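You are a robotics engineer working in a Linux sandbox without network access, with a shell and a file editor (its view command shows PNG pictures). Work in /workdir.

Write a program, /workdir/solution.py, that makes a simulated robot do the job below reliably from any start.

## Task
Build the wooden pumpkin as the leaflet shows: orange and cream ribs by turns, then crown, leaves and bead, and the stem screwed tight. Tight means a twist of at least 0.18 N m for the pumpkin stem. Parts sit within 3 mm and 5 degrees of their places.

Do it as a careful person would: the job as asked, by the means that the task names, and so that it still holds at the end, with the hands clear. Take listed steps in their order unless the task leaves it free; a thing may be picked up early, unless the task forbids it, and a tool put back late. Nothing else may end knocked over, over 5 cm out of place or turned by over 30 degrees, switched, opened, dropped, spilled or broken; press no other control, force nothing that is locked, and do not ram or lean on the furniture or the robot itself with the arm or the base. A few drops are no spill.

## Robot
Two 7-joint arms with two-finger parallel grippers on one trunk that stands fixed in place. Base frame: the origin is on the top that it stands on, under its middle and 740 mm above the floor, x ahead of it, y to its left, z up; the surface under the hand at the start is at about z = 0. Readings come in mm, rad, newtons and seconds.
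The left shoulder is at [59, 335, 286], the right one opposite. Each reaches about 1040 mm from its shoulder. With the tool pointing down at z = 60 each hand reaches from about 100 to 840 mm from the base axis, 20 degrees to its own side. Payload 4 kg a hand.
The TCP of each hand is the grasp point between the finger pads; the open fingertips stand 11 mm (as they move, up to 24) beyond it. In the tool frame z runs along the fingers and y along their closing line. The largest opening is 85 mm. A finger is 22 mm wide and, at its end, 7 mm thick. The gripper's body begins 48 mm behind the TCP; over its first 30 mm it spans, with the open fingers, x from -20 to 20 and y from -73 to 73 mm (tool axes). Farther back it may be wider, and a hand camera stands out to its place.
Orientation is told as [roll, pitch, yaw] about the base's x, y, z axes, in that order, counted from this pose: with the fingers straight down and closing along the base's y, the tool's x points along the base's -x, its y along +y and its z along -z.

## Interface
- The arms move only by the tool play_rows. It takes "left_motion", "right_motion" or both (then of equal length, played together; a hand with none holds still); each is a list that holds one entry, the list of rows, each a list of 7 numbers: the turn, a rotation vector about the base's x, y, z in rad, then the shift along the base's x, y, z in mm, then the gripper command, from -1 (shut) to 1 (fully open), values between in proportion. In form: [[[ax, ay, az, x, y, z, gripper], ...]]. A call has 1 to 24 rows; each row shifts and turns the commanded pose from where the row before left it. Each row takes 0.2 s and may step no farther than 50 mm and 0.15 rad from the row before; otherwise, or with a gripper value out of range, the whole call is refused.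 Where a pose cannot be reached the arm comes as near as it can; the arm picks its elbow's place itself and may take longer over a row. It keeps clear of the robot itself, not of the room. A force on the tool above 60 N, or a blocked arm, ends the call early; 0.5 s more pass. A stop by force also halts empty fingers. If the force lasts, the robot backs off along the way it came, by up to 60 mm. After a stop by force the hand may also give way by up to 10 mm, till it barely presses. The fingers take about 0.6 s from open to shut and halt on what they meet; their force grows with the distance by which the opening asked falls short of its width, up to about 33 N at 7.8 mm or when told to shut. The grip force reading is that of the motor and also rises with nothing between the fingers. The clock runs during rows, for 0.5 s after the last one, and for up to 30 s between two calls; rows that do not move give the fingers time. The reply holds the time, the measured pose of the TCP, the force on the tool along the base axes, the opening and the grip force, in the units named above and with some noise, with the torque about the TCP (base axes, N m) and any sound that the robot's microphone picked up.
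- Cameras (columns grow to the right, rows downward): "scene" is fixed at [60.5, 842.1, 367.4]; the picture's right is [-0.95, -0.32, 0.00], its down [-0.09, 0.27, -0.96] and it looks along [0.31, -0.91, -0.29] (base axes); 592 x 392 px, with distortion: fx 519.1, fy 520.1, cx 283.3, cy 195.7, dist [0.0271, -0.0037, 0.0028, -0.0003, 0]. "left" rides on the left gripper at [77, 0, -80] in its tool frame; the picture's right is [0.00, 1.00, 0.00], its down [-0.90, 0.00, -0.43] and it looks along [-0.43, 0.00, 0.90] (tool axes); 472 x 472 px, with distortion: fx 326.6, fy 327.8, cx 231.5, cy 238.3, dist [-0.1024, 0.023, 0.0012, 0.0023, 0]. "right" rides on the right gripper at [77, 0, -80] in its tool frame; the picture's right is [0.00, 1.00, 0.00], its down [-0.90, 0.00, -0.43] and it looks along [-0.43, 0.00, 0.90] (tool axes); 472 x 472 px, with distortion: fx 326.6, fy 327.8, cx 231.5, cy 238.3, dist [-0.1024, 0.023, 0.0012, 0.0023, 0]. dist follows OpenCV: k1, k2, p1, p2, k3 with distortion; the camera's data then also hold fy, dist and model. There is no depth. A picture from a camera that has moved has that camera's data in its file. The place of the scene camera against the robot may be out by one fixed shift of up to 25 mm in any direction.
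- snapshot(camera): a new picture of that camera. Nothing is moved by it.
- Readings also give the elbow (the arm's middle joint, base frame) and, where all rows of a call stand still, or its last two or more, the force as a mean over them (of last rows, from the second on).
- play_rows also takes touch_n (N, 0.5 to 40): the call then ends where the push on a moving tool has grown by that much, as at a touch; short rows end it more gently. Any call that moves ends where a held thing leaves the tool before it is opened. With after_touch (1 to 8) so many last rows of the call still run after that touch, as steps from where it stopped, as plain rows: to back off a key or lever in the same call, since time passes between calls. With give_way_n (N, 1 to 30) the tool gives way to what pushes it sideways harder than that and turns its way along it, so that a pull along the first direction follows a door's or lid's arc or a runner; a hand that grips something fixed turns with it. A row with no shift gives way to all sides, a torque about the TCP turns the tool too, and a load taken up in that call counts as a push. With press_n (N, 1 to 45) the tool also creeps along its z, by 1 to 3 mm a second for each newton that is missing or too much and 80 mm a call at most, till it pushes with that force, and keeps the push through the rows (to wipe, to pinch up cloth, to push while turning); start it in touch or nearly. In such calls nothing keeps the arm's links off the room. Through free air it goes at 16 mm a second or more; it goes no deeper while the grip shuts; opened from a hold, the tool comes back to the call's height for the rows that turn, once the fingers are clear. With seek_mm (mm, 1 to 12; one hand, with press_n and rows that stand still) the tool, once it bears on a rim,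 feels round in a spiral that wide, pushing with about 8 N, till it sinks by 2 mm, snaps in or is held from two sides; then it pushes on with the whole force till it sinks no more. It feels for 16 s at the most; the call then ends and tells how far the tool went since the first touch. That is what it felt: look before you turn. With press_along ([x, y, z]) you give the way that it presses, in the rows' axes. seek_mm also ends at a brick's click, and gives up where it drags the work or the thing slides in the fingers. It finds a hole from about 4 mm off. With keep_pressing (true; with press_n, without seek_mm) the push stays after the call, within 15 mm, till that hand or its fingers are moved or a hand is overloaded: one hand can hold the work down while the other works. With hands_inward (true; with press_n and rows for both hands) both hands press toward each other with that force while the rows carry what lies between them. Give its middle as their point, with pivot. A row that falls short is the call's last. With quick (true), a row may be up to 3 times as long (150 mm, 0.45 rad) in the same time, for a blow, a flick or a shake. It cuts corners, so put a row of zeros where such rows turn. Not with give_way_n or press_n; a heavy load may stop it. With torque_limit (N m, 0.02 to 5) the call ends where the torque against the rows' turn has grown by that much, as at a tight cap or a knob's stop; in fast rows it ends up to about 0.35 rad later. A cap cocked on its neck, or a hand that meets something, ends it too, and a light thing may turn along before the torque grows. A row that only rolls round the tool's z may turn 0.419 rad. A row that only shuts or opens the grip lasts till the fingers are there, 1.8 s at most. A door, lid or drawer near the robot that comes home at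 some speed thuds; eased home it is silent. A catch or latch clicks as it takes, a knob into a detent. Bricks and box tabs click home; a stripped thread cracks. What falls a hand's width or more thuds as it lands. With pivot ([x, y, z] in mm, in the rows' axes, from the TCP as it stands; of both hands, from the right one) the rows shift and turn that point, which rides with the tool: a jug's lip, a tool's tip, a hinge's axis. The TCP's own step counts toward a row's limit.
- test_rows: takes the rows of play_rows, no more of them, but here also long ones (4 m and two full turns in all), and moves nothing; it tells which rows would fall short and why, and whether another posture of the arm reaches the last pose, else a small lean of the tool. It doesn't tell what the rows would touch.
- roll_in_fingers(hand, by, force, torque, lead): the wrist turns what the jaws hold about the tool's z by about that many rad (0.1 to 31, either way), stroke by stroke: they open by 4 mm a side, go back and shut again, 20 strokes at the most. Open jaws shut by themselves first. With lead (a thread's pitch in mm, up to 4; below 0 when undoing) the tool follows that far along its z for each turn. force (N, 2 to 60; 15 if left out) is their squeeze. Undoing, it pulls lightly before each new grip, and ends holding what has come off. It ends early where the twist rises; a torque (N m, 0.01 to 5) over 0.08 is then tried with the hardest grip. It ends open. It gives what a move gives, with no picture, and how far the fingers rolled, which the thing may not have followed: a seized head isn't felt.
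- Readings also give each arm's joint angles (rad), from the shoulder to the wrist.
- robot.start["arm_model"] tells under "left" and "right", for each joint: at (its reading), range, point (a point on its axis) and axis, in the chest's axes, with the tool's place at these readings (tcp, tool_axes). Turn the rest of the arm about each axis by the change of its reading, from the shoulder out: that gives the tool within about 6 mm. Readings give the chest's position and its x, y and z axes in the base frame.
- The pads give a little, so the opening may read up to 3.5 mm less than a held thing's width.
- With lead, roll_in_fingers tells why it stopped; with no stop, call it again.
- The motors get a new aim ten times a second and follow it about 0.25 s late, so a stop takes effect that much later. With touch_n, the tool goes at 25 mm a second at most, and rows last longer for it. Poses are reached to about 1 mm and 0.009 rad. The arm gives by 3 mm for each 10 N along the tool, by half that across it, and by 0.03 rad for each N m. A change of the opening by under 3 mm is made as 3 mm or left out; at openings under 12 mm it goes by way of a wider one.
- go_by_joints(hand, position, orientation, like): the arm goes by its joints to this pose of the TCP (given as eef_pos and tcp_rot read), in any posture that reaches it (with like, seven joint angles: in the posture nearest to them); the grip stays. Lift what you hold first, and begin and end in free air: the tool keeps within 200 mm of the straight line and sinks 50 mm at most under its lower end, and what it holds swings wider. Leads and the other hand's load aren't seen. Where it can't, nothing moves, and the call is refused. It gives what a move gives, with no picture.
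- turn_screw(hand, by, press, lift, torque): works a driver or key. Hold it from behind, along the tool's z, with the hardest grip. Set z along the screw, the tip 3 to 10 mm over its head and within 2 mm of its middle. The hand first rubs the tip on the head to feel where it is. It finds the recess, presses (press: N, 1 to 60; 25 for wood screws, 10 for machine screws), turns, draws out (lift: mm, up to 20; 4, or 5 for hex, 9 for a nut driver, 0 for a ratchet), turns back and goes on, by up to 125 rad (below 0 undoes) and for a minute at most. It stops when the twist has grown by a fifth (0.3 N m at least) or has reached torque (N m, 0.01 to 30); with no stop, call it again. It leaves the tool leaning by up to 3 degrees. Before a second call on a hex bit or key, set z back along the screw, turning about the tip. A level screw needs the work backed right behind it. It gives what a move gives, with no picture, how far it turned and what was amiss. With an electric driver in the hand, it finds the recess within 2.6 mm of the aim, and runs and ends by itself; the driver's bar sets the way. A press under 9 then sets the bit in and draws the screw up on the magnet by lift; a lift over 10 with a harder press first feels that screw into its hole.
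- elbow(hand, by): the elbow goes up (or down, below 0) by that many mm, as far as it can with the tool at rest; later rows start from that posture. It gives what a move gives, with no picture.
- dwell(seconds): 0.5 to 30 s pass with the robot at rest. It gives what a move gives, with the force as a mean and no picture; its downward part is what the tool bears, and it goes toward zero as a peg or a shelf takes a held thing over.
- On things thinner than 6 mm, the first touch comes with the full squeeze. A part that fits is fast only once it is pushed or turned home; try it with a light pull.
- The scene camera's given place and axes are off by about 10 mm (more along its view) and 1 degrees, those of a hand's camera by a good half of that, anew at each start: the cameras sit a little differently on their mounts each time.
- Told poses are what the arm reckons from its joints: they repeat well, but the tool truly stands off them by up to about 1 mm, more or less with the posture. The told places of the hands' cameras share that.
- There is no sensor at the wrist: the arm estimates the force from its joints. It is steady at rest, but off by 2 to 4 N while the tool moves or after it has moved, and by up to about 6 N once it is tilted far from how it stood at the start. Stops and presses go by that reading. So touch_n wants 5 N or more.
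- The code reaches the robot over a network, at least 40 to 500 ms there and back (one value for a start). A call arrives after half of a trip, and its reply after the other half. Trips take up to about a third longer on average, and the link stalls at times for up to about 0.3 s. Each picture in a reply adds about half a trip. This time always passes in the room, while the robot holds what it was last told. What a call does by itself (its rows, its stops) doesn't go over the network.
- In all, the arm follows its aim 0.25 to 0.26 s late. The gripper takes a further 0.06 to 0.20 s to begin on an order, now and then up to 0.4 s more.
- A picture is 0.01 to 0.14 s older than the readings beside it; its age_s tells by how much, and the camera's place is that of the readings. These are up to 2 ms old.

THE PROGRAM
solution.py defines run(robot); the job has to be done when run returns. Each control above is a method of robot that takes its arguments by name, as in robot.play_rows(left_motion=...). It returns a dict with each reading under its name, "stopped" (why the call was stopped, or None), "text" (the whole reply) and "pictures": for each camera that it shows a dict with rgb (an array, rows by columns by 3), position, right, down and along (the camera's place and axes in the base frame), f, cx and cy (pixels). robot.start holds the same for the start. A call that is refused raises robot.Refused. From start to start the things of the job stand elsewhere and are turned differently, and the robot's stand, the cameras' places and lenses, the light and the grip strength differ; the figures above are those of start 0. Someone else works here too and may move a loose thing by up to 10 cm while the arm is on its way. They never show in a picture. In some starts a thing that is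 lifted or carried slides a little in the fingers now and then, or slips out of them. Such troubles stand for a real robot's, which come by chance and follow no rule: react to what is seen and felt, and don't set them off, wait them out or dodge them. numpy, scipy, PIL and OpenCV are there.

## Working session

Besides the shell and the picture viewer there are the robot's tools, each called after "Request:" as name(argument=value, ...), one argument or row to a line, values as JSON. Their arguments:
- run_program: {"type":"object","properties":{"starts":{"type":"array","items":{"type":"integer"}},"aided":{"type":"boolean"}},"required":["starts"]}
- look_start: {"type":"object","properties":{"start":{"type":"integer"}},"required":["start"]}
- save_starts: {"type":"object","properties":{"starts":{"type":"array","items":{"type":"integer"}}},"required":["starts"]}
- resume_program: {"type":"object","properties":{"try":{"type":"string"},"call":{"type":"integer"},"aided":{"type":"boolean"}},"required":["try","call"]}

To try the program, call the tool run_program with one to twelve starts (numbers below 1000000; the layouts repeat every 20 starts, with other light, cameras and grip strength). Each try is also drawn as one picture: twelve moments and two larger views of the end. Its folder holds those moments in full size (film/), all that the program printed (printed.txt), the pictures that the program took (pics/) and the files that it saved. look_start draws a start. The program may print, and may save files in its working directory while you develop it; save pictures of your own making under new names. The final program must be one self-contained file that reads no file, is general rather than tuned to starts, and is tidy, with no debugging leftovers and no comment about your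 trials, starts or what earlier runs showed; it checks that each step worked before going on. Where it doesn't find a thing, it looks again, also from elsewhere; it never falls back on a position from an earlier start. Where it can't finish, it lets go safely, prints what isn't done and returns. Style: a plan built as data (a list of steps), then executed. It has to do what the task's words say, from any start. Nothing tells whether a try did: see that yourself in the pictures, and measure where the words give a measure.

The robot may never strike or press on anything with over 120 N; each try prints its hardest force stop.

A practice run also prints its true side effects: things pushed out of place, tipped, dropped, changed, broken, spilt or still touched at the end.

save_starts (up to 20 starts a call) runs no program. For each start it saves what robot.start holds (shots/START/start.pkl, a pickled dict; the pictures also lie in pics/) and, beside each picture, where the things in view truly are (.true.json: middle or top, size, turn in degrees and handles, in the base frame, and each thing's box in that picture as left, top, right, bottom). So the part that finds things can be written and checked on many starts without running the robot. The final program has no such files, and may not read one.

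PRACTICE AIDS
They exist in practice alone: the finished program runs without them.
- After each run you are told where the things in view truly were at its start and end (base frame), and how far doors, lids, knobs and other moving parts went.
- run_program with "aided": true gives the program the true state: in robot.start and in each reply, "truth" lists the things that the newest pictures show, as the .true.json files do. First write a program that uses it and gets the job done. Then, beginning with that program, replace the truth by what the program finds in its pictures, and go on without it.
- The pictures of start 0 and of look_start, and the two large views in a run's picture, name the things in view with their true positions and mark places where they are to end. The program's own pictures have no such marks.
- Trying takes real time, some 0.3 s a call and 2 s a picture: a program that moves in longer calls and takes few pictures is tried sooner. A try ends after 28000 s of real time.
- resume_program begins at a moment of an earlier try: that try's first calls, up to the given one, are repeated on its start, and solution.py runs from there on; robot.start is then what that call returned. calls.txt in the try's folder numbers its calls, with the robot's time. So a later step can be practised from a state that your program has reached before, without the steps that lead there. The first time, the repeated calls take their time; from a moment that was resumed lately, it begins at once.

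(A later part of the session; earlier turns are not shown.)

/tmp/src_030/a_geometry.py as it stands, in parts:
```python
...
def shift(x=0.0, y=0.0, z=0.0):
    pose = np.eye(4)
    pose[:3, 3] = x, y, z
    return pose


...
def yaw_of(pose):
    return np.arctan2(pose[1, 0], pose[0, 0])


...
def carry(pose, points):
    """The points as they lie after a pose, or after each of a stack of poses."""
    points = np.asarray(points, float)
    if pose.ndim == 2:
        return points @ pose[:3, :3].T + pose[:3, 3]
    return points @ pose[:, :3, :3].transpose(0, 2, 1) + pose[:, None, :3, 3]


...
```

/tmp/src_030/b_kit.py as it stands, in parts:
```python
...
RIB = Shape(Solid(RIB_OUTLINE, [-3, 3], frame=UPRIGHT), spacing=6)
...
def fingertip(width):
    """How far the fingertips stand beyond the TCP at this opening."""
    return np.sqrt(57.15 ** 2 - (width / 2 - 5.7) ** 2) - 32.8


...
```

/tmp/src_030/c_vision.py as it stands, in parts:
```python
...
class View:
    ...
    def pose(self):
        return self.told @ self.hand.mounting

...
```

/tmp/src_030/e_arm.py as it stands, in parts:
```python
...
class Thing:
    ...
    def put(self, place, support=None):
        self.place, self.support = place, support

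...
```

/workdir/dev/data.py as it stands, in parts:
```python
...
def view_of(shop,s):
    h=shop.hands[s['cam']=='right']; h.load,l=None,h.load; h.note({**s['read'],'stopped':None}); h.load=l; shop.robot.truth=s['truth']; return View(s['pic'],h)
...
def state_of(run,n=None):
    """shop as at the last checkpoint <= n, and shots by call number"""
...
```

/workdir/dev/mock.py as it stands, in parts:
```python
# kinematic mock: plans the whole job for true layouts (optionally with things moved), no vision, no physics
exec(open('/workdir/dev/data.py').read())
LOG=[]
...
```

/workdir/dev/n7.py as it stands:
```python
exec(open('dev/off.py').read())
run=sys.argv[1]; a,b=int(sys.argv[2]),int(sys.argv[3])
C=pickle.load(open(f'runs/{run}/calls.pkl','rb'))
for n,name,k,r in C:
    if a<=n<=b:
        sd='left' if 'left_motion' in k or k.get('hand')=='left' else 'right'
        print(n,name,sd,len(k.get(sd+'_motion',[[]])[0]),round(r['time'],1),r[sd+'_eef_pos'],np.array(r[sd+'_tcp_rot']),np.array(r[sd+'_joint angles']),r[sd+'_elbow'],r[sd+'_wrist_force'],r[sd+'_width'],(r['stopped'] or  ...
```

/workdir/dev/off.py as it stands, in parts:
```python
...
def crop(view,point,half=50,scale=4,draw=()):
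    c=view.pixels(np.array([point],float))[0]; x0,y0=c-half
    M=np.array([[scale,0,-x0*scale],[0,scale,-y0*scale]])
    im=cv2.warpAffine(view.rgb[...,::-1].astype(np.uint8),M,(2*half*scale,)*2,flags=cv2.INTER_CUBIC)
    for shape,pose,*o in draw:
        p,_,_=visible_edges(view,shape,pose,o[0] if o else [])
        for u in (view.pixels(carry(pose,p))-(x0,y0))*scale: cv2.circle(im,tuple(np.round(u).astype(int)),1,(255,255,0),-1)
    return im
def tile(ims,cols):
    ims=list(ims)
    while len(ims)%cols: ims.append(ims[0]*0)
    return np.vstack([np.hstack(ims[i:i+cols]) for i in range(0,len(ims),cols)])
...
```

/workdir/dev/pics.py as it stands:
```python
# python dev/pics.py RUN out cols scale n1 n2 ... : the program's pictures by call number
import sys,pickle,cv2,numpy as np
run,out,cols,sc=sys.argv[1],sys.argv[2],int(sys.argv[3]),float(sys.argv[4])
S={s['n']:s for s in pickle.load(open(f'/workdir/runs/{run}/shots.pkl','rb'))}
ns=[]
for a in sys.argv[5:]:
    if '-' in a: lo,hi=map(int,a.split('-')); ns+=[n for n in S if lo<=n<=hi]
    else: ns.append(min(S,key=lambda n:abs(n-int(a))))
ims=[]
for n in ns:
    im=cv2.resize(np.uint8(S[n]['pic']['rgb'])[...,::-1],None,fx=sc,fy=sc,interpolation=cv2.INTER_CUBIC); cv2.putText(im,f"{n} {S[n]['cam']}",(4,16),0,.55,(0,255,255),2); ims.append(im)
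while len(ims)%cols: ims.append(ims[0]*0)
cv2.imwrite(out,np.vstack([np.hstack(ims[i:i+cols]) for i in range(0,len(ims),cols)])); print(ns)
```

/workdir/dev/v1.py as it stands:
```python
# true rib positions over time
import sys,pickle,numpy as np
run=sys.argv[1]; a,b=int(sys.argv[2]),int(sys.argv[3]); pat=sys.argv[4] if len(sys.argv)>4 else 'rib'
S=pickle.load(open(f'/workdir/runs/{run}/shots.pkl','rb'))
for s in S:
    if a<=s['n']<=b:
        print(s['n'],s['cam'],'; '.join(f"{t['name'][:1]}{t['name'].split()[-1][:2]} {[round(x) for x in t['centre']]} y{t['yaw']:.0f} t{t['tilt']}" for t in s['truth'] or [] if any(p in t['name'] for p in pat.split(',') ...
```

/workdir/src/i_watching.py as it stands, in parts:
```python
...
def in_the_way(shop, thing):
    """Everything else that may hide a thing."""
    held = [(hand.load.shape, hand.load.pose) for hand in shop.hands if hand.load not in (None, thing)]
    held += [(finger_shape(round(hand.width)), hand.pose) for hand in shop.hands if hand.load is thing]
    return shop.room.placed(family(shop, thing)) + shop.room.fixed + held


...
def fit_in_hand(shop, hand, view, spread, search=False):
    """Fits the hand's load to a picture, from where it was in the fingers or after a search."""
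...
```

```bash
cd /workdir; for r in 240 243 255; do echo == $r; grep -n "DROP" runs/030_start$r/log.txt | tail -1; done; sed -n '/DROP crown/,$p' runs/030_start240/log.txt | cut -c1-200 | head -40; echo; python dev/v1.py 030_start240 600 640 "crown,base"; python dev/v1.py 030_start243 1170 1400 "bead,base" | head -8;  python dev/v1.py 030_start255 1100 1400 "bead,cream rack" | head -12
```

```text
== 240
300:NOTE DROP crown [280.28  -2.28 231.61] call 604
== 243
617:NOTE DROP bead [ 353.01 -287.49  255.31] call 1174
== 255
555:NOTE DROP bead [ 568.09 -436.19  189.3 ] call 1090
NOTE DROP crown [280.28  -2.28 231.61] call 604
MISHAP Lost('the crown is not where it was') call 606
checkpoint 606 mishap t 1119.3
   search part crown at [249.65 -19.26   0.  ] False call 609
      score 0.38 [367.14   0.93  27.37] 0
   search part crown at [367.14   0.93  27.37] True call 612
      score 0.26 [542.97  82.78  26.34] 0
   search part crown at [542.97  82.78  26.34] True call 615
      score 0.43 [626.05  43.85  19.17] 0
   search part crown at [626.05  43.85  19.17] True call 619
      score 0.37 [752.57  94.68  54.57] 0
   search part crown at [752.57  94.68  54.57] True call 623
      score 0.36 [752.28  98.26  52.11] 0
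   search part crown at [752.28  98.26  52.11] True call 623
      score 0.36 [751.88  97.66  52.43] 0
   search part crown at [751.88  97.66  52.43] True call 623
      score 0.37 [753.94  96.33  53.63] 0
   search part crown at [753.94  96.33  53.63] True call 623
      score 0.37 [752.46  95.61  54.22] 0
   search part crown at [752.46  95.61  54.22] True call 623
      score 0.36 [751.23 100.1   51.49] 0
   search part crown at [751.23 100.1   51.49] True call 623
      score 0.37 [753.58  97.18  52.69] 0
   search part crown at [753.58  97.18  52.69] True call 623
      score 0.37 [752.98  97.14  52.72] 0
   search part crown at [752.98  97.14  52.72] True call 623
      score 0.37 [751.58  95.59  54.11] 0
   search part crown at [751.58  95.59  54.11] True call 623
      score 0.37 [753.99  96.87  52.73] 0
   search part crown at [753.99  96.87  52.73] True call 623
      score 0.37 [752.56  95.6   54.59] 0
   search part crown at [752.56  95.6   54.59] True call 623
      score 0.36 [751.44  99.83  51.61] 0
   search part crown at [751.44  99.83  51.61] True call 623
      score 0.37 [753.9   97.12  52.53] 0
   search part crown at [753.9   97.12  52.53] True call 623
      score 0.37 [752.43  96.93  53.43] 0
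   search part crown at [752.43  96.93  53.43] True call 623
      score 0.37 [750.9   95.95  54.3 ] 0
MISHAP NoWay('the crown is not to be found') call 623

612 left pba [251, -18, 92] y150 t0; cdi [283, -2, 146] y135 t11
615 left pba [251, -18, 92] y150 t0; cdi [283, -2, 146] y135 t11
619 left pba [251, -18, 92] y150 t0; cdi [283, -2, 146] y135 t11
623 left pba [251, -18, 92] y150 t0; cdi [283, -2, 146] y135 t11
628 left pba [251, -18, 92] y150 t0; cdi [283, -2, 146] y135 t11
631 left pba [251, -18, 92] y150 t0; cdi [283, -2, 146] y135 t11
634 left pba [251, -18, 92] y150 t0; cdi [283, -2, 146] y135 t11
638 left pba [251, -18, 92] y150 t0; cdi [283, -2, 146] y135 t11
1182 right pba [241, -38, 92] y-50 t0; wbe [356, -287, 21] y-99 t0
1185 right pba [241, -38, 92] y-50 t0; wbe [356, -287, 21] y-99 t0
1188 right pba [241, -38, 92] y-50 t0; wbe [356, -287, 21] y-99 t0
1191 right pba [241, -38, 92] y-50 t0; wbe [356, -287, 21] y-99 t0
1195 right pba [241, -38, 92] y-50 t0; wbe [356, -287, 21] y-99 t0
1199 right pba [241, -38, 92] y-50 t0; wbe [356, -287, 21] y-99 t0
1203 right pba [241, -38, 92] y-50 t0; wbe [356, -287, 21] y-99 t0
1206 right pba [241, -38, 92] y-50 t0; wbe [356, -287, 21] y-99 t0
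1101 right wbe [591, -426, 117] y102 t0
1104 right wbe [591, -426, 117] y102 t0
1107 right wbe [591, -426, 117] y102 t0
1110 right wbe [591, -426, 117] y102 t0
1114 right wbe [591, -426, 117] y102 t0
1117 right wbe [591, -426, 117] y102 t0
1121 right wbe [591, -426, 117] y102 t0
1124 right wbe [591, -426, 117] y102 t0
1128 right wbe [591, -426, 117] y102 t0
1131 right wbe [591, -426, 117] y102 t0
1134 right wbe [591, -426, 117] y102 t0
1137 right wbe [591, -426, 117] y102 t0
```

```bash
cd /workdir; python dev/pics.py 030_start240 /tmp/a.png 4 0.8 609 612 628 631; python dev/pics.py 030_start243 /tmp/b.png 4 0.8 1179 1182 1185 1188; python dev/pics.py 030_start255 /tmp/c.png 4 0.8 1095 1101 1104 1107; python -c "
import cv2,numpy as np
cv2.imwrite('/tmp/m.png',np.vstack([cv2.imread(f'/tmp/{x}.png') for x in 'abc']))"; sed -n '/DROP bead/,$p' runs/030_start243/log.txt | cut -c1-200 | head -24; sed -n '/DROP bead/,$p' runs/030_start255/log.txt | cut -c1-200 | head -24
```

```text
[612, 612, 628, 631]
[1182, 1182, 1185, 1188]
[1098, 1101, 1104, 1107]
NOTE DROP bead [ 353.01 -287.49  255.31] call 1174
   [1175] SOUND ['heard: thud']
MISHAP Lost('the bead is not where it was') call 1176
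checkpoint 1176 mishap t 2582.2
   search part bead at [ 351.31 -242.41    0.  ] False call 1179
   MOVED wooden bead (1168, array([ 306., -422.,    7.,  -71.])) 1182 [ 356. -287.   21.  -99.]
      score 0.32 [ 170.74 -239.77  191.25] 0
   search part bead at [ 170.74 -239.77  191.25] True call 1182
      score 0.52 [  30.69 -149.58  133.85] 0
   search part bead at [  30.69 -149.58  133.85] True call 1185
      score 0.34 [ -49.47 -338.95   86.97] 0
   search part bead at [ -49.47 -338.95   86.97] True call 1188
      score 0.24 [  57.34 -198.34  165.57] 1
   search part bead at [  57.34 -198.34  165.57] True call 1191
      score 0.52 [-60.44 -88.21  46.97] 0
   search part bead at [-60.44 -88.21  46.97] True call 1195
      score 0.68 [-58.24 -37.86  57.59] 1
   search part bead at [-58.24 -37.86  57.59] True call 1199
      score 0.66 [-61.96 -65.92  97.68] 2
   guess bead 0.0 [ -500. -1000.     7.] 0
   anyhow bead [(0.38, 36), (0.31, 31), (0.24, 33)] False TRUE [ 417.99 -218.97  -75.55] tilt 0 (mine 79.9) yaw -99.0 (mine 82.1)
   search part bead at [-61.96 -65.92  97.68] True call 1203
      score 0.31 [ -19.8  -207.67  154.69] 2
   guess bead 0.0 [ -500. -1000.     7.] 0
NOTE DROP bead [ 568.09 -436.19  189.3 ] call 1090
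MISHAP Lost('the bead is not where it was') call 1092
checkpoint 1092 mishap t 2286.0
   search part bead at [ 543.2  -402.06    0.  ] False call 1095
      score 0.38 [ 491.47 -394.67   11.57] 0
   search part bead at [ 491.47 -394.67   11.57] True call 1098
      score 0.48 [ 314.7  -536.8    70.74] 0
   search part bead at [ 314.7  -536.8    70.74] True call 1101
      score 0.32 [ 146.52 -424.49   62.19] 0
   search part bead at [ 146.52 -424.49   62.19] True call 1104
      score 0.47 [ 112.84 -480.    143.41] 0
   search part bead at [ 112.84 -480.    143.41] True call 1107
      score 0.55 [ 115.02 -480.47  142.63] 1
   search part bead at [ 115.02 -480.47  142.63] True call 1110
      score 0.2 [  26.25 -398.42   89.44] 0
   search part bead at [  26.25 -398.42   89.44] True call 1114
      score 0.12 [ 652. -436.    0.] 0
   search part bead at [ 652. -436.    0.] False call 1117
      score 0.22 [ 795.89 -578.57  187.17] 0
   search part bead at [ 795.89 -578.57  187.17] True call 1121
      score 0.4 [ 862.52 -749.09   35.64] 0
   search part bead at [ 862.52 -749.09   35.64] True call 1124
      score 0.57 [ 795.84 -823.94   23.07] 0
   search part bead at [ 795.84 -823.94   23.07] True call 1128
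```

View /tmp/m.png

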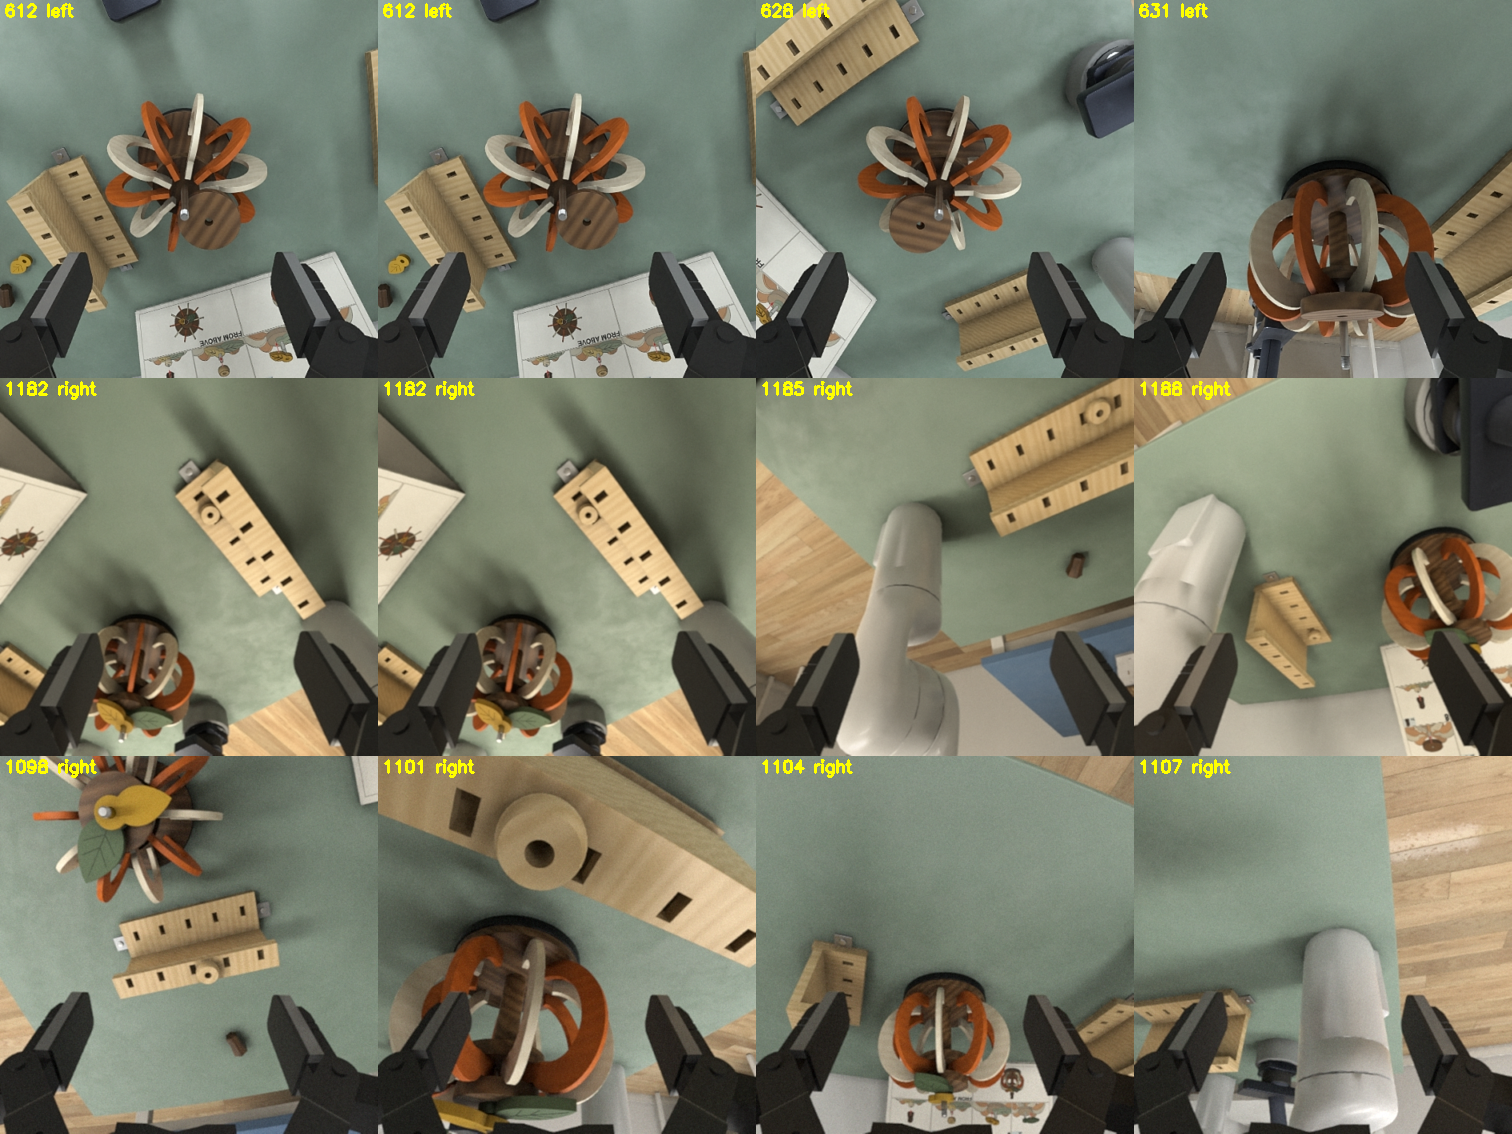

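```bash
cd /workdir; for r in 247 255 256 259 254; do echo == $r; grep -E "MISHAP|NOTE|STOPPED:.*force" runs/030_start$r/log.txt | sed -e "s/is not where it was//; s/MISHAP //; s/the //; s/NOTE //; s/\[[-0-9. ]*\] call/@/; s/ call / /" | cut -c1-90 | tr '\n' ';' | cut -c1-2200; echo; done; python dev/n7.py 030_start241 596 603 | cut -c1-260
```

```text
== 247
Lost('orange rib 5 ') 252;DROP cream rib 1 @ 271;Lost('cream rib 1 ') 273;DROP cream rib 3 @ 360;Lost('cream rib 3 ') 362;Lost('cream rib 3 ') 384;Failed('cream rib 3 was not taken over') 416;Failed('cream rib 3 was not taken over') 445;put aside cream rib 3 445;Lost('cream rib 3 ') 456;Failed('cream rib 3 does not go in') 599;put aside cream rib 3 599;Lost('cream rib 3 ') 609;Lost('crown ') 727;DROP crown @ 749;Lost('crown ') 751;DROP large leaf @ 801;Lost('large leaf ') 803;DROP small leaf @ 851;Lost('small leaf ') 853;DROP bead @ 900;Lost('bead ') 902;DROP stem @ 987;Lost('stem ') 989;drag stem right press 14.43 @ 1018;Lost('stem ') 1022;drag stem left press 13.68 @ 1033;drag stem left press 15.39 @ 1056;drag stem left press 15.18 @ 1082;drag stem right press 15.77 @ 1109;drag stem right press 15.76 @ 1133;drag stem right press 14.8 @ 1156;drag stem left press 14.26 @ 1181;drag stem left press 15.48 @ 1208;drag stem right push 11.72 @ 1232;drag stem left push 7.84 @ 1257;NoWay('stem gets no nearer to its place') 1317;

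== 255
DROP orange rib 2 @ 155;Lost('orange rib 2 ') 157;DROP orange rib 4 @ 242;Lost('orange rib 4 ') 244;DROP orange rib 5 @ 324;Lost('orange rib 5 ') 326;drag orange rib 5 right press 9.85 @ 341;drag orange rib 5 right grasp 7.94 @ 364;Lost('orange rib 5 ') 396;Failed('orange rib 5 does not go in') 553;put aside orange rib 5 553;Lost('orange rib 5 ') 562;DROP cream rib 2 @ 655;Lost('cream rib 2 ') 657;DROP crown @ 866;Lost('crown ') 868;DROP large leaf @ 920;Lost('large leaf ') 922;Lost('large leaf ') 946;DROP small leaf @ 992;Lost('small leaf ') 994;drag small leaf right press 10.48 @ 1007;Lost('small leaf ') 1040;DROP bead @ 1090;Lost('bead ') 1092;NoWay('bead is not to be found') 1153;NoWay('bead is not to be found') 1213;NoWay('bead is not to be found') 1271;NoWay('bead is not to be found') 1331;

== 256
Lost('orange rib 1 ') 114;DROP orange rib 2 @ 175;Lost('orange rib 2 ') 177;DROP orange rib 5 @ 299;Lost('orange rib 5 ') 301;Lost('cream rib 3 ') 427;drag cream rib 3 right push 11.56 @ 442;DROP cream rib 4 @ 534;Lost('cream rib 4 ') 536;Lost('cream rib 4 ') 559;DROP cream rib 5 @ 654;Lost('cream rib 5 ') 656;drag cream rib 5 right push 11.17 @ 670;drag cream rib 5 right grasp 11.93 @ 696;shift base left @ 775;Lost('base ') 787;drag cream rib 5 left press 10.86 @ 797;Lost('cream rib 5 ') 802;put aside cream rib 5 835;Lost('cream rib 5 ') 837;DROP crown @ 899;Lost('crown ') 901;Lost('large leaf ') 953;DROP large leaf @ 976;Lost('large leaf ') 978;DROP small leaf @ 1024;Lost('small leaf ') 1026;drag small leaf left press 8.41 @ 1038;DROP bead @ 1096;Lost('bead ') 1098;Lost('bead ') 1119;DROP stem @ 1168;Lost('stem ') 1170;Lost('stem ') 1198;Lost('stem ') 1221;

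== 259
DROP orange rib 3 @ 180;Lost('orange rib 3 ') 182;Failed('orange rib 3 does not go in') 327;put aside orange rib 3 327;Lost('orange rib 3 ') 336;DROP orange rib 5 @ 431;Lost('orange rib 5 ') 433;Failed('orange rib 5 does not go in') 605;put aside orange rib 5 605;Lost('orange rib 5 ') 614;DROP cream rib 2 @ 705;Lost('cream rib 2 ') 707;drag cream rib 2 left press 17.92 @ 720;drag cream rib 2 left press 16.31 @ 743;shift base left @ 766;Lost('cream rib 2 ') 782;DROP cream rib 5 @ 904;Lost('cream rib 5 ') 906;DROP crown @ 972;Lost('crown ') 974;drag large leaf left press 7.41 @ 1011;DROP large leaf @ 1046;Lost('large leaf ') 1048;DROP small leaf @ 1103;Lost('small leaf ') 1105;straighten small leaf -3.9653685679642705;straighten small leaf -2.8690559369315;DROP bead @ 1182;Lost('bead ') 1184;drag bead right push 11.13 @ 1198;drag bead right press 7.0 @ 1219;drag stem left push 6.69 @ 1280;drag stem left push 6.02 @ 1304;DROP stem @ 1340;Lost('stem ') 1342;Lost('stem ') 1373;

== 254
Failed('orange rib 3 does not go in') 272;put aside orange rib 3 272;Lost('orange rib 3 ') 289;NoWay('orange rib 3 is not to be found') 355;NoWay('orange rib 3 is not to be found') 419;NoWay('orange rib 3 is not to be found') 486;NoWay('orange rib 3 is not to be found') 551;

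596 play_rows right 1 1278.2 [332.6, -117.3, 110.0] [-0.    0.17 -0.21] [ 0.12  0.55 -0.61  2.    0.24  0.81  2.09] [276.1, -310.0, 646.2] [3.7, 0.5, 0.2] 40.8 
597 dwell right 0 1279.5 [332.6, -117.3, 110.0] [-0.    0.17 -0.21] [ 0.12  0.55 -0.61  1.99  0.24  0.81  2.09] [277.0, -309.9, 646.0] [3.7, 0.5, 0.0] 40.8 
599 play_rows right 3 1281.4 [323.3, -114.8, 57.6] [-0.01  0.17 -0.21] [ 0.19  0.65 -0.54  2.06  0.31  0.65  2.02] [309.1, -288.8, 622.1] [2.6, -0.2, 1.4] 40.8 
600 play_rows right 7 1283.7 [318.0, -114.0, 26.2] [-0.01  0.17 -0.21] [ 0.24  0.72 -0.49  2.09  0.36  0.55  1.97] [328.0, -272.2, 604.8] [0.1, 0.2, 0.9] 40.8 
601 play_rows right 1 1285.0 [319.7, -111.9, 31.1] [ 0.    0.17 -0.21] [ 0.23  0.7  -0.5   2.09  0.36  0.55  1.97] [323.9, -274.1, 609.1] [1.8, 1.4, -0.8] 0.0 stopped in row 1 (right hand): the force on the tool passed its limit at 60 N (the reading
602 play_rows right 14 1288.6 [379.8, -77.0, 31.2] [ 0.    0.17 -0.21] [ 0.24  0.79 -0.51  1.85  0.35  0.71  2.01] [351.1, -266.0, 582.9] [1.0, 0.0, 1.6] 0.0 
603 play_rows right 1 1290.0 [380.1, -77.1, 31.3] [ 0.    0.17 -0.21] [ 0.24  0.79 -0.51  1.85  0.35  0.71  2.01] [351.1, -266.0, 582.9] [1.1, 0.0, 1.6] 40.8 
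```

```bash
cd /workdir; sed -n '/^orange rib 3/,/not to be found/p' runs/030_start254/log.txt | grep -v -E "measure base|score" | cut -c1-190 | head -70
```

```text
orange rib 3 left cost 0.9 to base call 158 t 389.5 cpu 68
   measure orange rack 0.91 717 [-0.34 -0.44 -0.33] [1.36 0.67 1.29]
   gripped True 6.0 6 [ 0.8 -1.3  0.6]
   hold orange rib 3 0.57 36 [-0.16  0.19  5.99] [3.02 0.   0.47] width 6.0 TRUE [ 1.42 -0.32 -3.86] tilt 2 (mine 0.3) yaw -177.0 (mine -176.9)
   hold orange rib 3 0.45 28 [0.  0.5 0. ] [ 5.61 -0.   -0.16] width 6.0 TRUE [ 1.26 -0.53  2.13] tilt 2 (mine 0.2) yaw -177.0 (mine -176.9)
   hold orange rib 3 0.99 143 [0.43 0.18 1.47] [ 0.   27.25  0.  ] width 6.0 TRUE [-0.34 -0.34  0.37] tilt 2 (mine 1.8) yaw -177.0 (mine -176.9)
   side pads 0.85 35 [ 0.34  0.18 -0.87]
   hold orange rib 3 0.98 57 [-0.63 -0.08  0.78] [13.48  0.   37.84] width 6.0 TRUE [ 0.03  0.95 -1.67] tilt 0 (mine 0.6) yaw -177.0 (mine -179.5)
   hold orange rib 3 0.98 49 [-0.    0.23  0.  ] [16.86  0.   30.91] width 6.0 TRUE [-0.6   0.72 -0.89] tilt 0 (mine 0.8) yaw -177.0 (mine -179.1)
      sink to -5 [0.18 1.22 7.38 0.33 0.55 7.42] [-0.5  0.3  0.8] True
      sink to wiggle [-0.03  1.14  7.08  0.1   0.86  7.11] [-2.  -0.5  2.2] True
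      sink to wiggle [ 0.05  1.06  6.76 -0.2   0.86  6.69] [-0.7 -0.2  1.6] True
   hold orange rib 3 0.86 120 [ 0.68  0.95 -1.61] [  0.   -13.91   0.  ] width 6.0 TRUE [-0.81  0.47  1.15] tilt 1 (mine 0.9) yaw -175.0 (mine -176.7)
   side pads 0.98 41 [ 0.56  0.95 -0.51]
   hold orange rib 3 0.98 49 [-0.33 -0.08  0.59] [0.1  0.   2.07] width 6.0 TRUE [-0.85  1.07 -0.48] tilt 1 (mine 0.2) yaw -175.0 (mine -176.8)
   hold orange rib 3 0.98 49 [ 0.   -0.04 -0.  ] [ 0.22 -0.    2.25] width 6.0 TRUE [-1.18  1.04  0.12] tilt 1 (mine 0.2) yaw -175.0 (mine -176.8)
      sink to -5 [-0.49  0.56  7.86 -0.57  0.43  7.84] [-0.3 -0.1  1.2] True
   hold orange rib 3 0.98 49 [-0.11 -0.04  0.58] [-0.66  0.    1.95] width 6.0 TRUE [-0.55  1.93 -0.46] tilt 1 (mine 0.2) yaw -175.0 (mine -176.9)
   hold orange rib 3 1.0 49 [ 0.   -0.01  0.  ] [-0.47  0.    1.99] width 6.0 TRUE [-0.66  1.91  0.12] tilt 1 (mine 0.2) yaw -175.0 (mine -176.9)
      sink to -5 [-0.12  1.67  7.84 -0.16  1.24  7.83] [-0.7 -0.3  0.7] True
   hold orange rib 3 0.98 48 [-0.82 -0.1   0.69] [0.09 0.   2.08] width 6.0 TRUE [-0.26  1.82 -0.95] tilt 1 (mine 0.2) yaw -175.0 (mine -176.9)
   hold orange rib 3 0.96 48 [-0.   -0.03 -0.  ] [0.21 0.   2.54] width 6.0 TRUE [-1.07  1.76 -0.26] tilt 1 (mine 0.2) yaw -175.0 (mine -177.0)
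      sink to -5 [ 0.22 -1.12  8.3   0.09 -1.42  8.27] [-1.  -0.6  0.3] True
   hold orange rib 3 0.83 116 [ 0.51  0.86 -0.79] [-0.   -7.62  0.  ] width 6.0 TRUE [-1.24  0.8   0.74] tilt 1 (mine 0.8) yaw -175.0 (mine -177.0)
   side pads 0.98 41 [ 0.53  0.86 -0.58]
   hold orange rib 3 1.0 49 [-0.07 -0.12  0.54] [-0.63 -0.    0.46] width 6.0 TRUE [-0.6   1.22 -0.72] tilt 1 (mine 0.3) yaw -175.0 (mine -177.0)
   hold orange rib 3 1.0 49 [-0.  -0.1 -0. ] [-0.5   0.    0.47] width 6.0 TRUE [-0.67  1.2  -0.18] tilt 1 (mine 0.3) yaw -175.0 (mine -177.0)
      sink to -5 [ 2.12 -0.13  8.23  2.01 -0.36  8.21] [-0.9  0.   0.4] True
   hold orange rib 3 1.0 49 [-0.2  -0.05  0.59] [-0.52  0.    0.7 ] width 6.0 TRUE [-0.82  1.9  -0.46] tilt 1 (mine 0.3) yaw -175.0 (mine -177.0)
   hold orange rib 3 1.0 49 [ 0.   -0.02  0.  ] [-0.37  0.    0.76] width 6.0 TRUE [-1.03  1.88  0.13] tilt 1 (mine 0.3) yaw -175.0 (mine -177.0)
      sink to -5 [-1.4   0.57  8.43 -1.46  0.27  8.41] [0.8 0.7 0.2] True
   hold orange rib 3 1.0 48 [-0.6 -0.3  0.6] [-0.42 -0.    0.87] width 6.0 TRUE [-0.57  1.45 -0.47] tilt 1 (mine 0.3) yaw -175.0 (mine -177.1)
   hold orange rib 3 1.0 49 [ 0.   -0.24  0.  ] [-0.19  0.    1.06] width 6.0 TRUE [-1.16  1.41  0.12] tilt 1 (mine 0.3) yaw -175.0 (mine -177.1)
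      sink to -5 [-1.11  1.66  7.87 -1.18  1.28  7.85] [0.2 0.2 1.2] True
   hold orange rib 3 0.83 115 [ 0.34  1.34 -0.68] [-0.   -5.91 -0.  ] width 6.0 TRUE [-0.99  0.78  0.9 ] tilt 1 (mine 0.7) yaw -175.0 (mine -177.1)
   side pads 0.98 41 [ 0.53  1.34 -0.37]
   hold orange rib 3 1.0 49 [0.14 0.28 0.98] [-0.05 -0.    0.49] width 6.0 TRUE [-0.65  1.04 -0.09] tilt 1 (mine 0.6) yaw -175.0 (mine -177.1)
   hold orange rib 3 1.0 49 [-0.   0.3  0. ] [0.22 0.   0.33] width 6.0 TRUE [-0.5   1.03  0.89] tilt 1 (mine 0.6) yaw -175.0 (mine -177.1)
      sink to -5 [ 1.63 -1.06  8.82  0.96 -1.44  8.65] [-0.1 -1.2 -0.7] True
   hold orange rib 3 1.0 49 [ 0.05 -0.04  0.89] [-0.43  0.    0.51] width 6.0 TRUE [-0.39  1.28 -0.99] tilt 1 (mine 0.6) yaw -175.0 (mine -177.1)
   hold orange rib 3 1.0 49 [ 0.   -0.01 -0.  ] [-0.22  0.    0.4 ] width 6.0 TRUE [-0.33  1.27 -0.11] tilt 1 (mine 0.6) yaw -175.0 (mine -177.1)
      sink to -5 [1.56 1.58 8.87 0.92 1.19 8.71] [-0.4 -1.1  0.9] True
   hold orange rib 3 1.0 49 [0.04 0.08 0.74] [-0.39  0.    0.47] width 6.0 TRUE [-0.93  1.83 -0.43] tilt 1 (mine 0.6) yaw -175.0 (mine -177.2)
   hold orange rib 3 1.0 49 [-0.   0.1  0. ] [-0.19 -0.    0.36] width 6.0 TRUE [-0.89  1.81  0.31] tilt 1 (mine 0.6) yaw -175.0 (mine -177.2)
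      sink to -5 [-0.98 -1.36  8.54 -1.83 -1.81  8.33] [ 0.4  0.  -0.3] True
MISHAP Failed('the orange rib 3 does not go in') call 272
checkpoint 272 mishap t 597.8
NOTE put aside orange rib 3 call 272
   hold orange rib 3 0.84 42 [ 1.79 -0.09 -3.76] [-5.27 -0.   -2.73] width 6.0 TRUE [-1.66  0.33  3.8 ] tilt 1 (mine 0.4) yaw 60.0 (mine 57.8)
   hold orange rib 3 0.85 50 [ 0.   -0.41 -0.  ] [-9.63 -0.   -4.39] width 6.0 TRUE [0.12 0.45 0.04] tilt 1 (mine 0.1) yaw 60.0 (mine 57.9)
   hold orange rib 3 0.93 131 [ 0.06 -0.31  0.41] [-0.    0.34  0.  ] width 6.0 TRUE [ 0.05  0.77 -0.37] tilt 0 (mine 0.1) yaw 60.0 (mine 57.9)
   side pads 0.96 44 [-0.16 -0.31 -0.86]
   [286] SOUND ['heard: thud, thud']
   measure orange rib 3 0.0 0 [-6.68 -8.56  0.15] [-0. -0. 75.]
MISHAP Lost('the orange rib 3 is not where it was') call 289
checkpoint 289 mishap t 650.5
   search part orange rib 3 at [139.26 600.65   0.  ] False call 291
   search part orange rib 3 at [188. 396.   0.] False call 294
   search part orange rib 3 at [480. 664.   0.] False call 297
   search part orange rib 3 at [208. 352.   0.] False call 301
   search part orange rib 3 at [400. 228.   0.] False call 304
   search part orange rib 3 at [688. 428.   0.] False call 307
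   search part orange rib 3 at [  76. -104.    0.] False call 311
   search part orange rib 3 at [372. -96.   0.] False call 315
   search part orange rib 3 at [724. 124.   0.] False call 318
   search part orange rib 3 at [ 328. -288.    0.] False call 321
   search part orange rib 3 at [184. 324.   0.] False call 326
   search part orange rib 3 at [  76. -548.    0.] False call 330
   search part orange rib 3 at [736. 196.   0.] False call 334
   search part orange rib 3 at [ 472. -584.    0.] False call 338
```

```bash
cd /workdir; cat dev/off.py | head -40; python dev/v1.py 030_start254 160 200 "orange rib" | cut -c1-150;  python dev/pics.py 030_start254 /tmp/a.png 3 1.1 170-195
```

```text
import glob,pickle,sys,time,json
for f in sorted(glob.glob('/workdir/src/*.py')): exec(compile(open(f).read(),f,'exec'))
exec(open('/workdir/dev/stub.py').read())
np.set_printoptions(precision=2, suppress=True, linewidth=200)
def load(run): return pickle.load(open(f'/workdir/runs/{run}/shots.pkl','rb'))
def tool_of(s):
    r=s['read']; P=shift(*r[s['cam']+'_eef_pos']); P[:3,:3]=Rotation.from_euler('xyz',r[s['cam']+'_tcp_rot']).as_matrix()@DOWN[:3,:3]; return P
def mount(t,deg): return nudge(np.r_[t,radians(deg)])
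def crop(view,point,half=50,scale=4,draw=()):
    c=view.pixels(np.array([point],float))[0]; x0,y0=c-half
    M=np.array([[scale,0,-x0*scale],[0,scale,-y0*scale]])
    im=cv2.warpAffine(view.rgb[...,::-1].astype(np.uint8),M,(2*half*scale,)*2,flags=cv2.INTER_CUBIC)
    for shape,pose,*o in draw:
        p,_,_=visible_edges(view,shape,pose,o[0] if o else [])
        for u in (view.pixels(carry(pose,p))-(x0,y0))*scale: cv2.circle(im,tuple(np.round(u).astype(int)),1,(255,255,0),-1)
    return im
def tile(ims,cols):
    ims=list(ims)
    while len(ims)%cols: ims.append(ims[0]*0)
    return np.vstack([np.hstack(ims[i:i+cols]) for i in range(0,len(ims),cols)])
#M0={'left':mount([1.38,2.16,8.42],[-.22,.47,-.01]),'right':mount([-3.48,.47,6.52],[.42,-.06,-.37])}
#def named(run): return {s['name']:View(s['pic'],M0.get(s['cam'],np.eye(4))) for s in load(run)}
def ortho(v,P,xr,yr,z,res,gain=1.5,step=10,outline=None):
    X,Y=np.meshgrid(np.arange(*xr,res),np.arange(yr[1],yr[0],-res)); im=v.sample(np.float32(v.rgb),v.pixels(carry(P,np.stack([X,Y,0*X+z],-1))))
    im=np.ascontiguousarray(np.clip(im[...,::-1]*gain,0,255).astype(np.uint8))
    for a in range(int(np.ceil(xr[0]/step))*step,int(xr[1]),step):
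        x=int(round((a-xr[0])/res)); im[:,x]=im[:,x]*.75+50; cv2.putText(im,str(a),(x+1,10),0,.35,(255,255,255))
    for b in range(int(np.floor(yr[0]/step))*step+step,int(yr[1]),step):
        y=int(round((yr[1]-b)/res)); im[y]=im[y]*.75+50; cv2.putText(im,str(b),(1,y-1),0,.35,(255,255,255))
    if outline is not None: cv2.polylines(im,[np.round(np.c_[outline[:,0]-xr[0],yr[1]-outline[:,1]]/res).astype(np.int32)],True,(255,255,0),1)
    return im
162 left ori [280, 78, 79] y39 t0; ori [284, 11, 79] y-33 t0; ori [300, 282, 69] y-90 t0; ori [342, 282, 69] y-90 t0; ori [384, 282, 69] y-90 t0
170 left ori [280, 78, 79] y39 t0; ori [284, 11, 79] y-33 t0; ori [156, 37, 266] y-177 t2; ori [342, 282, 69] y-90 t0; ori [384, 282, 69] y-90 t0
173 right ori [280, 78, 79] y39 t0; ori [284, 11, 79] y-33 t0; ori [156, 37, 266] y-177 t2; ori [342, 282, 69] y-90 t0; ori [384, 282, 69] y-90 t0
179 left ori [280, 78, 79] y39 t0; ori [284, 11, 79] y-33 t0; ori [179, 39, 101] y-177 t0; ori [342, 282, 69] y-90 t0; ori [384, 282, 69] y-90 t0
192 right ori [280, 78, 79] y39 t0; ori [284, 11, 79] y-33 t0; ori [159, 41, 124] y-175 t1; ori [342, 282, 69] y-90 t0; ori [384, 282, 69] y-90 t0
197 left ori [280, 78, 79] y39 t0; ori [284, 11, 79] y-33 t0; ori [179, 42, 100] y-175 t1; ori [342, 282, 69] y-90 t0; ori [384, 282, 69] y-90 t0
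[170, 173, 179, 192]
```

View /tmp/a.png

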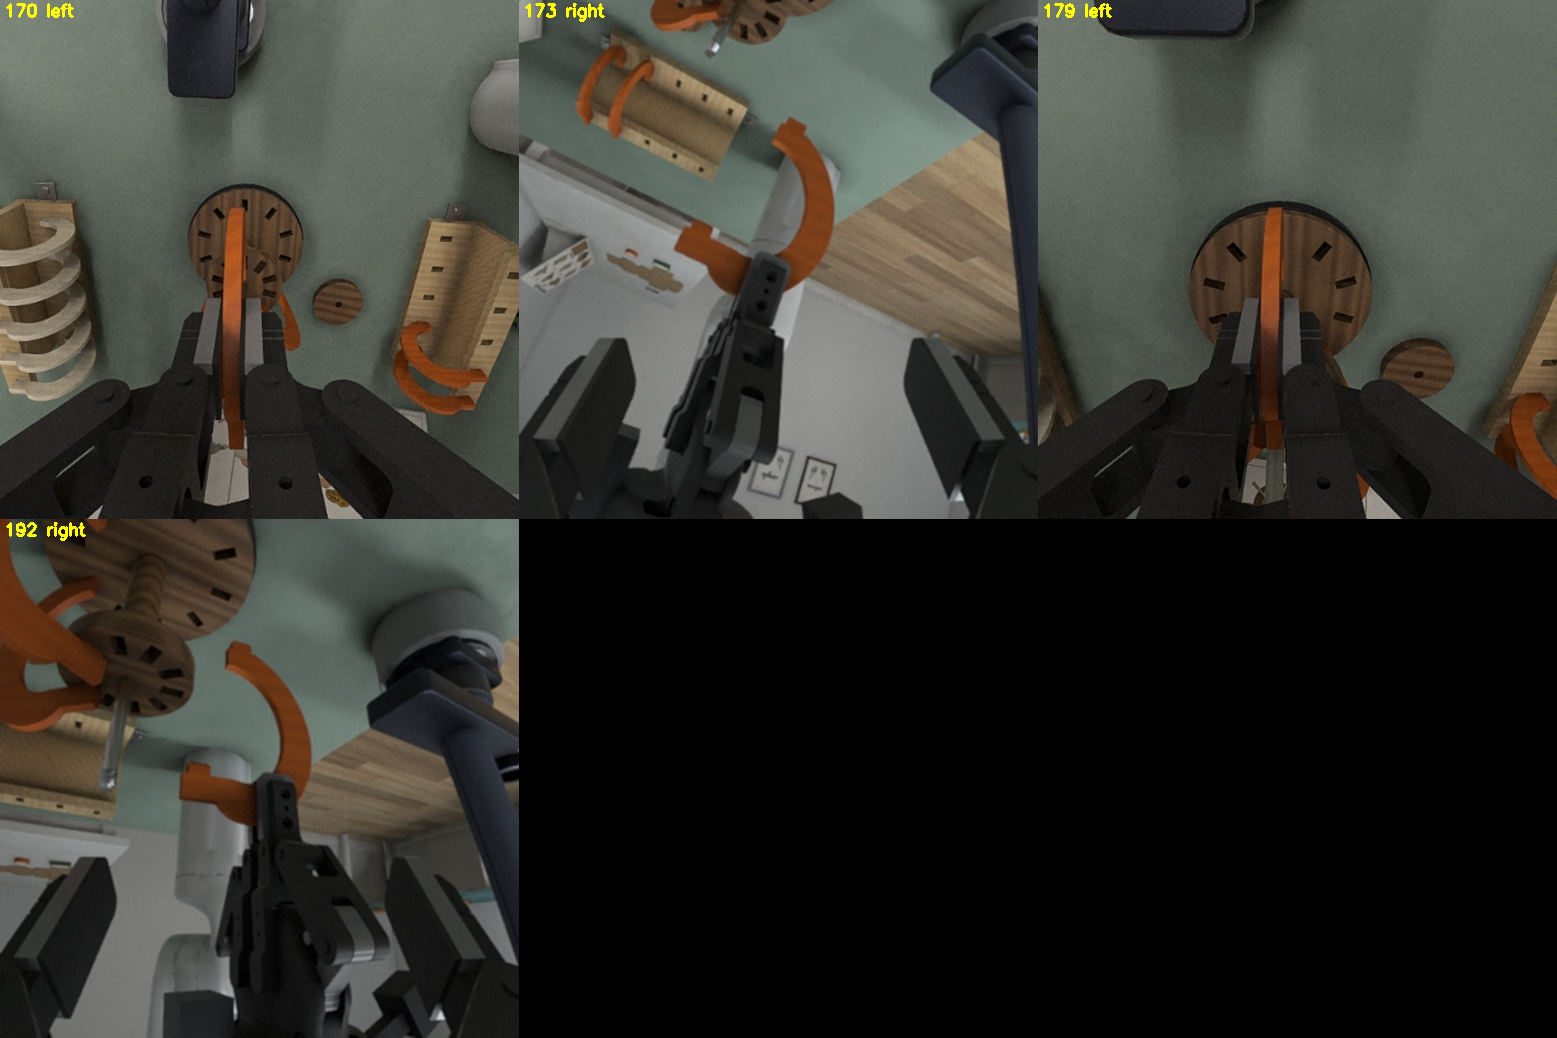

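```bash
cd /workdir; export OMP_NUM_THREADS=1; grep -E "mounting|hold" runs/030_start254/log.txt | head -12 | cut -c1-170; cat > dev/v4.py <<'E'
exec(open('/workdir/dev/data.py').read())
shop,S=state_of('030_start254',160)
h=shop.hands[0]; rib=shop.things['orange rib 3']; ims=[]
g=[g for g in rib.grasps if g.fits and abs(g.pose[0,3]-68)<0.01]
for n in (170,179,197):
    v=view_of(shop,S[n])
    gr=min(g,key=lambda g:abs((h.pose@inv(g.pose))[0,0]+1))
    rib.put(inv(gr.pose),h); h.load=rib; h.grasp=gr; h.opening=0
    pads=h.pose@shift(z=fingertip(6)-8)
    print(n,h.pose[:3,3],np.degrees(yaw_of(rib.pose)),[ (t['centre'],t['yaw'],t['tilt']) for t in S[n]['truth'] if t['name']=='orange rib' and t['centre'][2]>90])
    oth=in_the_way(shop,rib)
    f=fit_in_hand(shop,h,v,(2, 1, 2, 0.003, 0, 0.003))
    c=carry(h.pose,(0,0,20))
    ims+= [crop(v,c,125,3,[(RIB,p,oth)])[:,220:530] for p in (rib.pose,f.pose)]
    h.load=None
cv2.imwrite('/tmp/a.png',tile(ims,6))
E
python dev/v4.py
```

```text
   mounting [ 1.17 -0.16  5.54] [-9.06  4.08  1.57] 0.3121564873425033
   mounting [ 7.16  3.74 -8.98] [-3.27  7.57  1.67] 0.5014924561128334
   hold orange rib 1 0.94 62 [1.13 0.35 0.64] [ 0.55 -0.    0.03] width 6.0 TRUE [-1.33 -0.01  0.14] tilt 0 (mine 0.2) yaw 39.0 (mine 38.9)
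   hold orange rib 1 0.82 54 [0.   0.35 0.  ] [ 0.64  0.   -1.16] width 6.0 TRUE [-0.2   0.01  0.78] tilt 0 (mine 0.2) yaw 39.0 (mine 39.0)
   hold orange rib 1 0.86 57 [ 1.04  0.31 -0.22] [1.33 0.   0.5 ] width 6.0 TRUE [-0.64 -0.49  0.45] tilt 0 (mine 0.3) yaw 39.0 (mine 39.2)
   hold orange rib 1 0.78 51 [-0.    0.27  0.  ] [ 1.08 -0.   -0.6 ] width 6.0 TRUE [ 0.39 -0.45  0.23] tilt 0 (mine 0.3) yaw 39.0 (mine 39.3)
   hold orange rib 2 0.85 55 [0.81 0.39 0.21] [1.47 0.   0.41] width 6.0 TRUE [-1.12 -0.51  0.3 ] tilt 0 (mine 0.3) yaw -33.0 (mine -33.0)
   hold orange rib 2 0.75 47 [-0.    0.32  0.  ] [ 1.01  0.   -0.22] width 6.0 TRUE [-0.31 -0.47  0.51] tilt 0 (mine 0.3) yaw -33.0 (mine -32.9)
   hold orange rib 2 0.85 55 [ 1.33  0.23 -0.4 ] [ 0.98 -0.    0.42] width 6.0 TRUE [-0.4  -0.42  1.5 ] tilt 0 (mine 0.3) yaw -33.0 (mine -33.0)
   hold orange rib 2 0.75 48 [-0.    0.11  0.  ] [-0.05  0.   -0.4 ] width 6.0 TRUE [ 0.92 -0.34  1.1 ] tilt 0 (mine 0.3) yaw -33.0 (mine -32.9)
   hold orange rib 3 0.57 36 [-0.16  0.19  5.99] [3.02 0.   0.47] width 6.0 TRUE [ 1.42 -0.32 -3.86] tilt 2 (mine 0.3) yaw -177.0 (mine -176.9)
   hold orange rib 3 0.45 28 [0.  0.5 0. ] [ 5.61 -0.   -0.16] width 6.0 TRUE [ 1.26 -0.53  2.13] tilt 2 (mine 0.2) yaw -177.0 (mine -176.9)
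170 [146.   36.3 326.9] -176.90602790629356 [([156.0, 37.0, 266.0], -177.0, 2)]
   hold orange rib 3 0.58 36 [-0.76  0.18  6.38] [ 2.88 -0.    0.5 ] width 6.0 TRUE [ 1.47 -0.32 -4.11] tilt 2 (mine 0.2) yaw -177.0 (mine -176.9)
179 [166.3  38.4 161.1] -177.30709836288514 [([179.0, 39.0, 101.0], -177.0, 0)]
   hold orange rib 3 0.98 50 [0.55 0.21 2.08] [16.7  0.  32.3] width 6.0 TRUE [-0.43  0.73 -0.2 ] tilt 0 (mine 2.2) yaw -177.0 (mine -179.2)
197 [166.2  39.7 160. ] -174.9006756233357 [([179.0, 42.0, 100.0], -175.0, 1)]
   hold orange rib 3 0.56 35 [-0.41  0.67  3.16] [1.68 0.   0.11] width 6.0 TRUE [-0.54 -0.47 -1.53] tilt 1 (mine 1.5) yaw -175.0 (mine -174.9)
```

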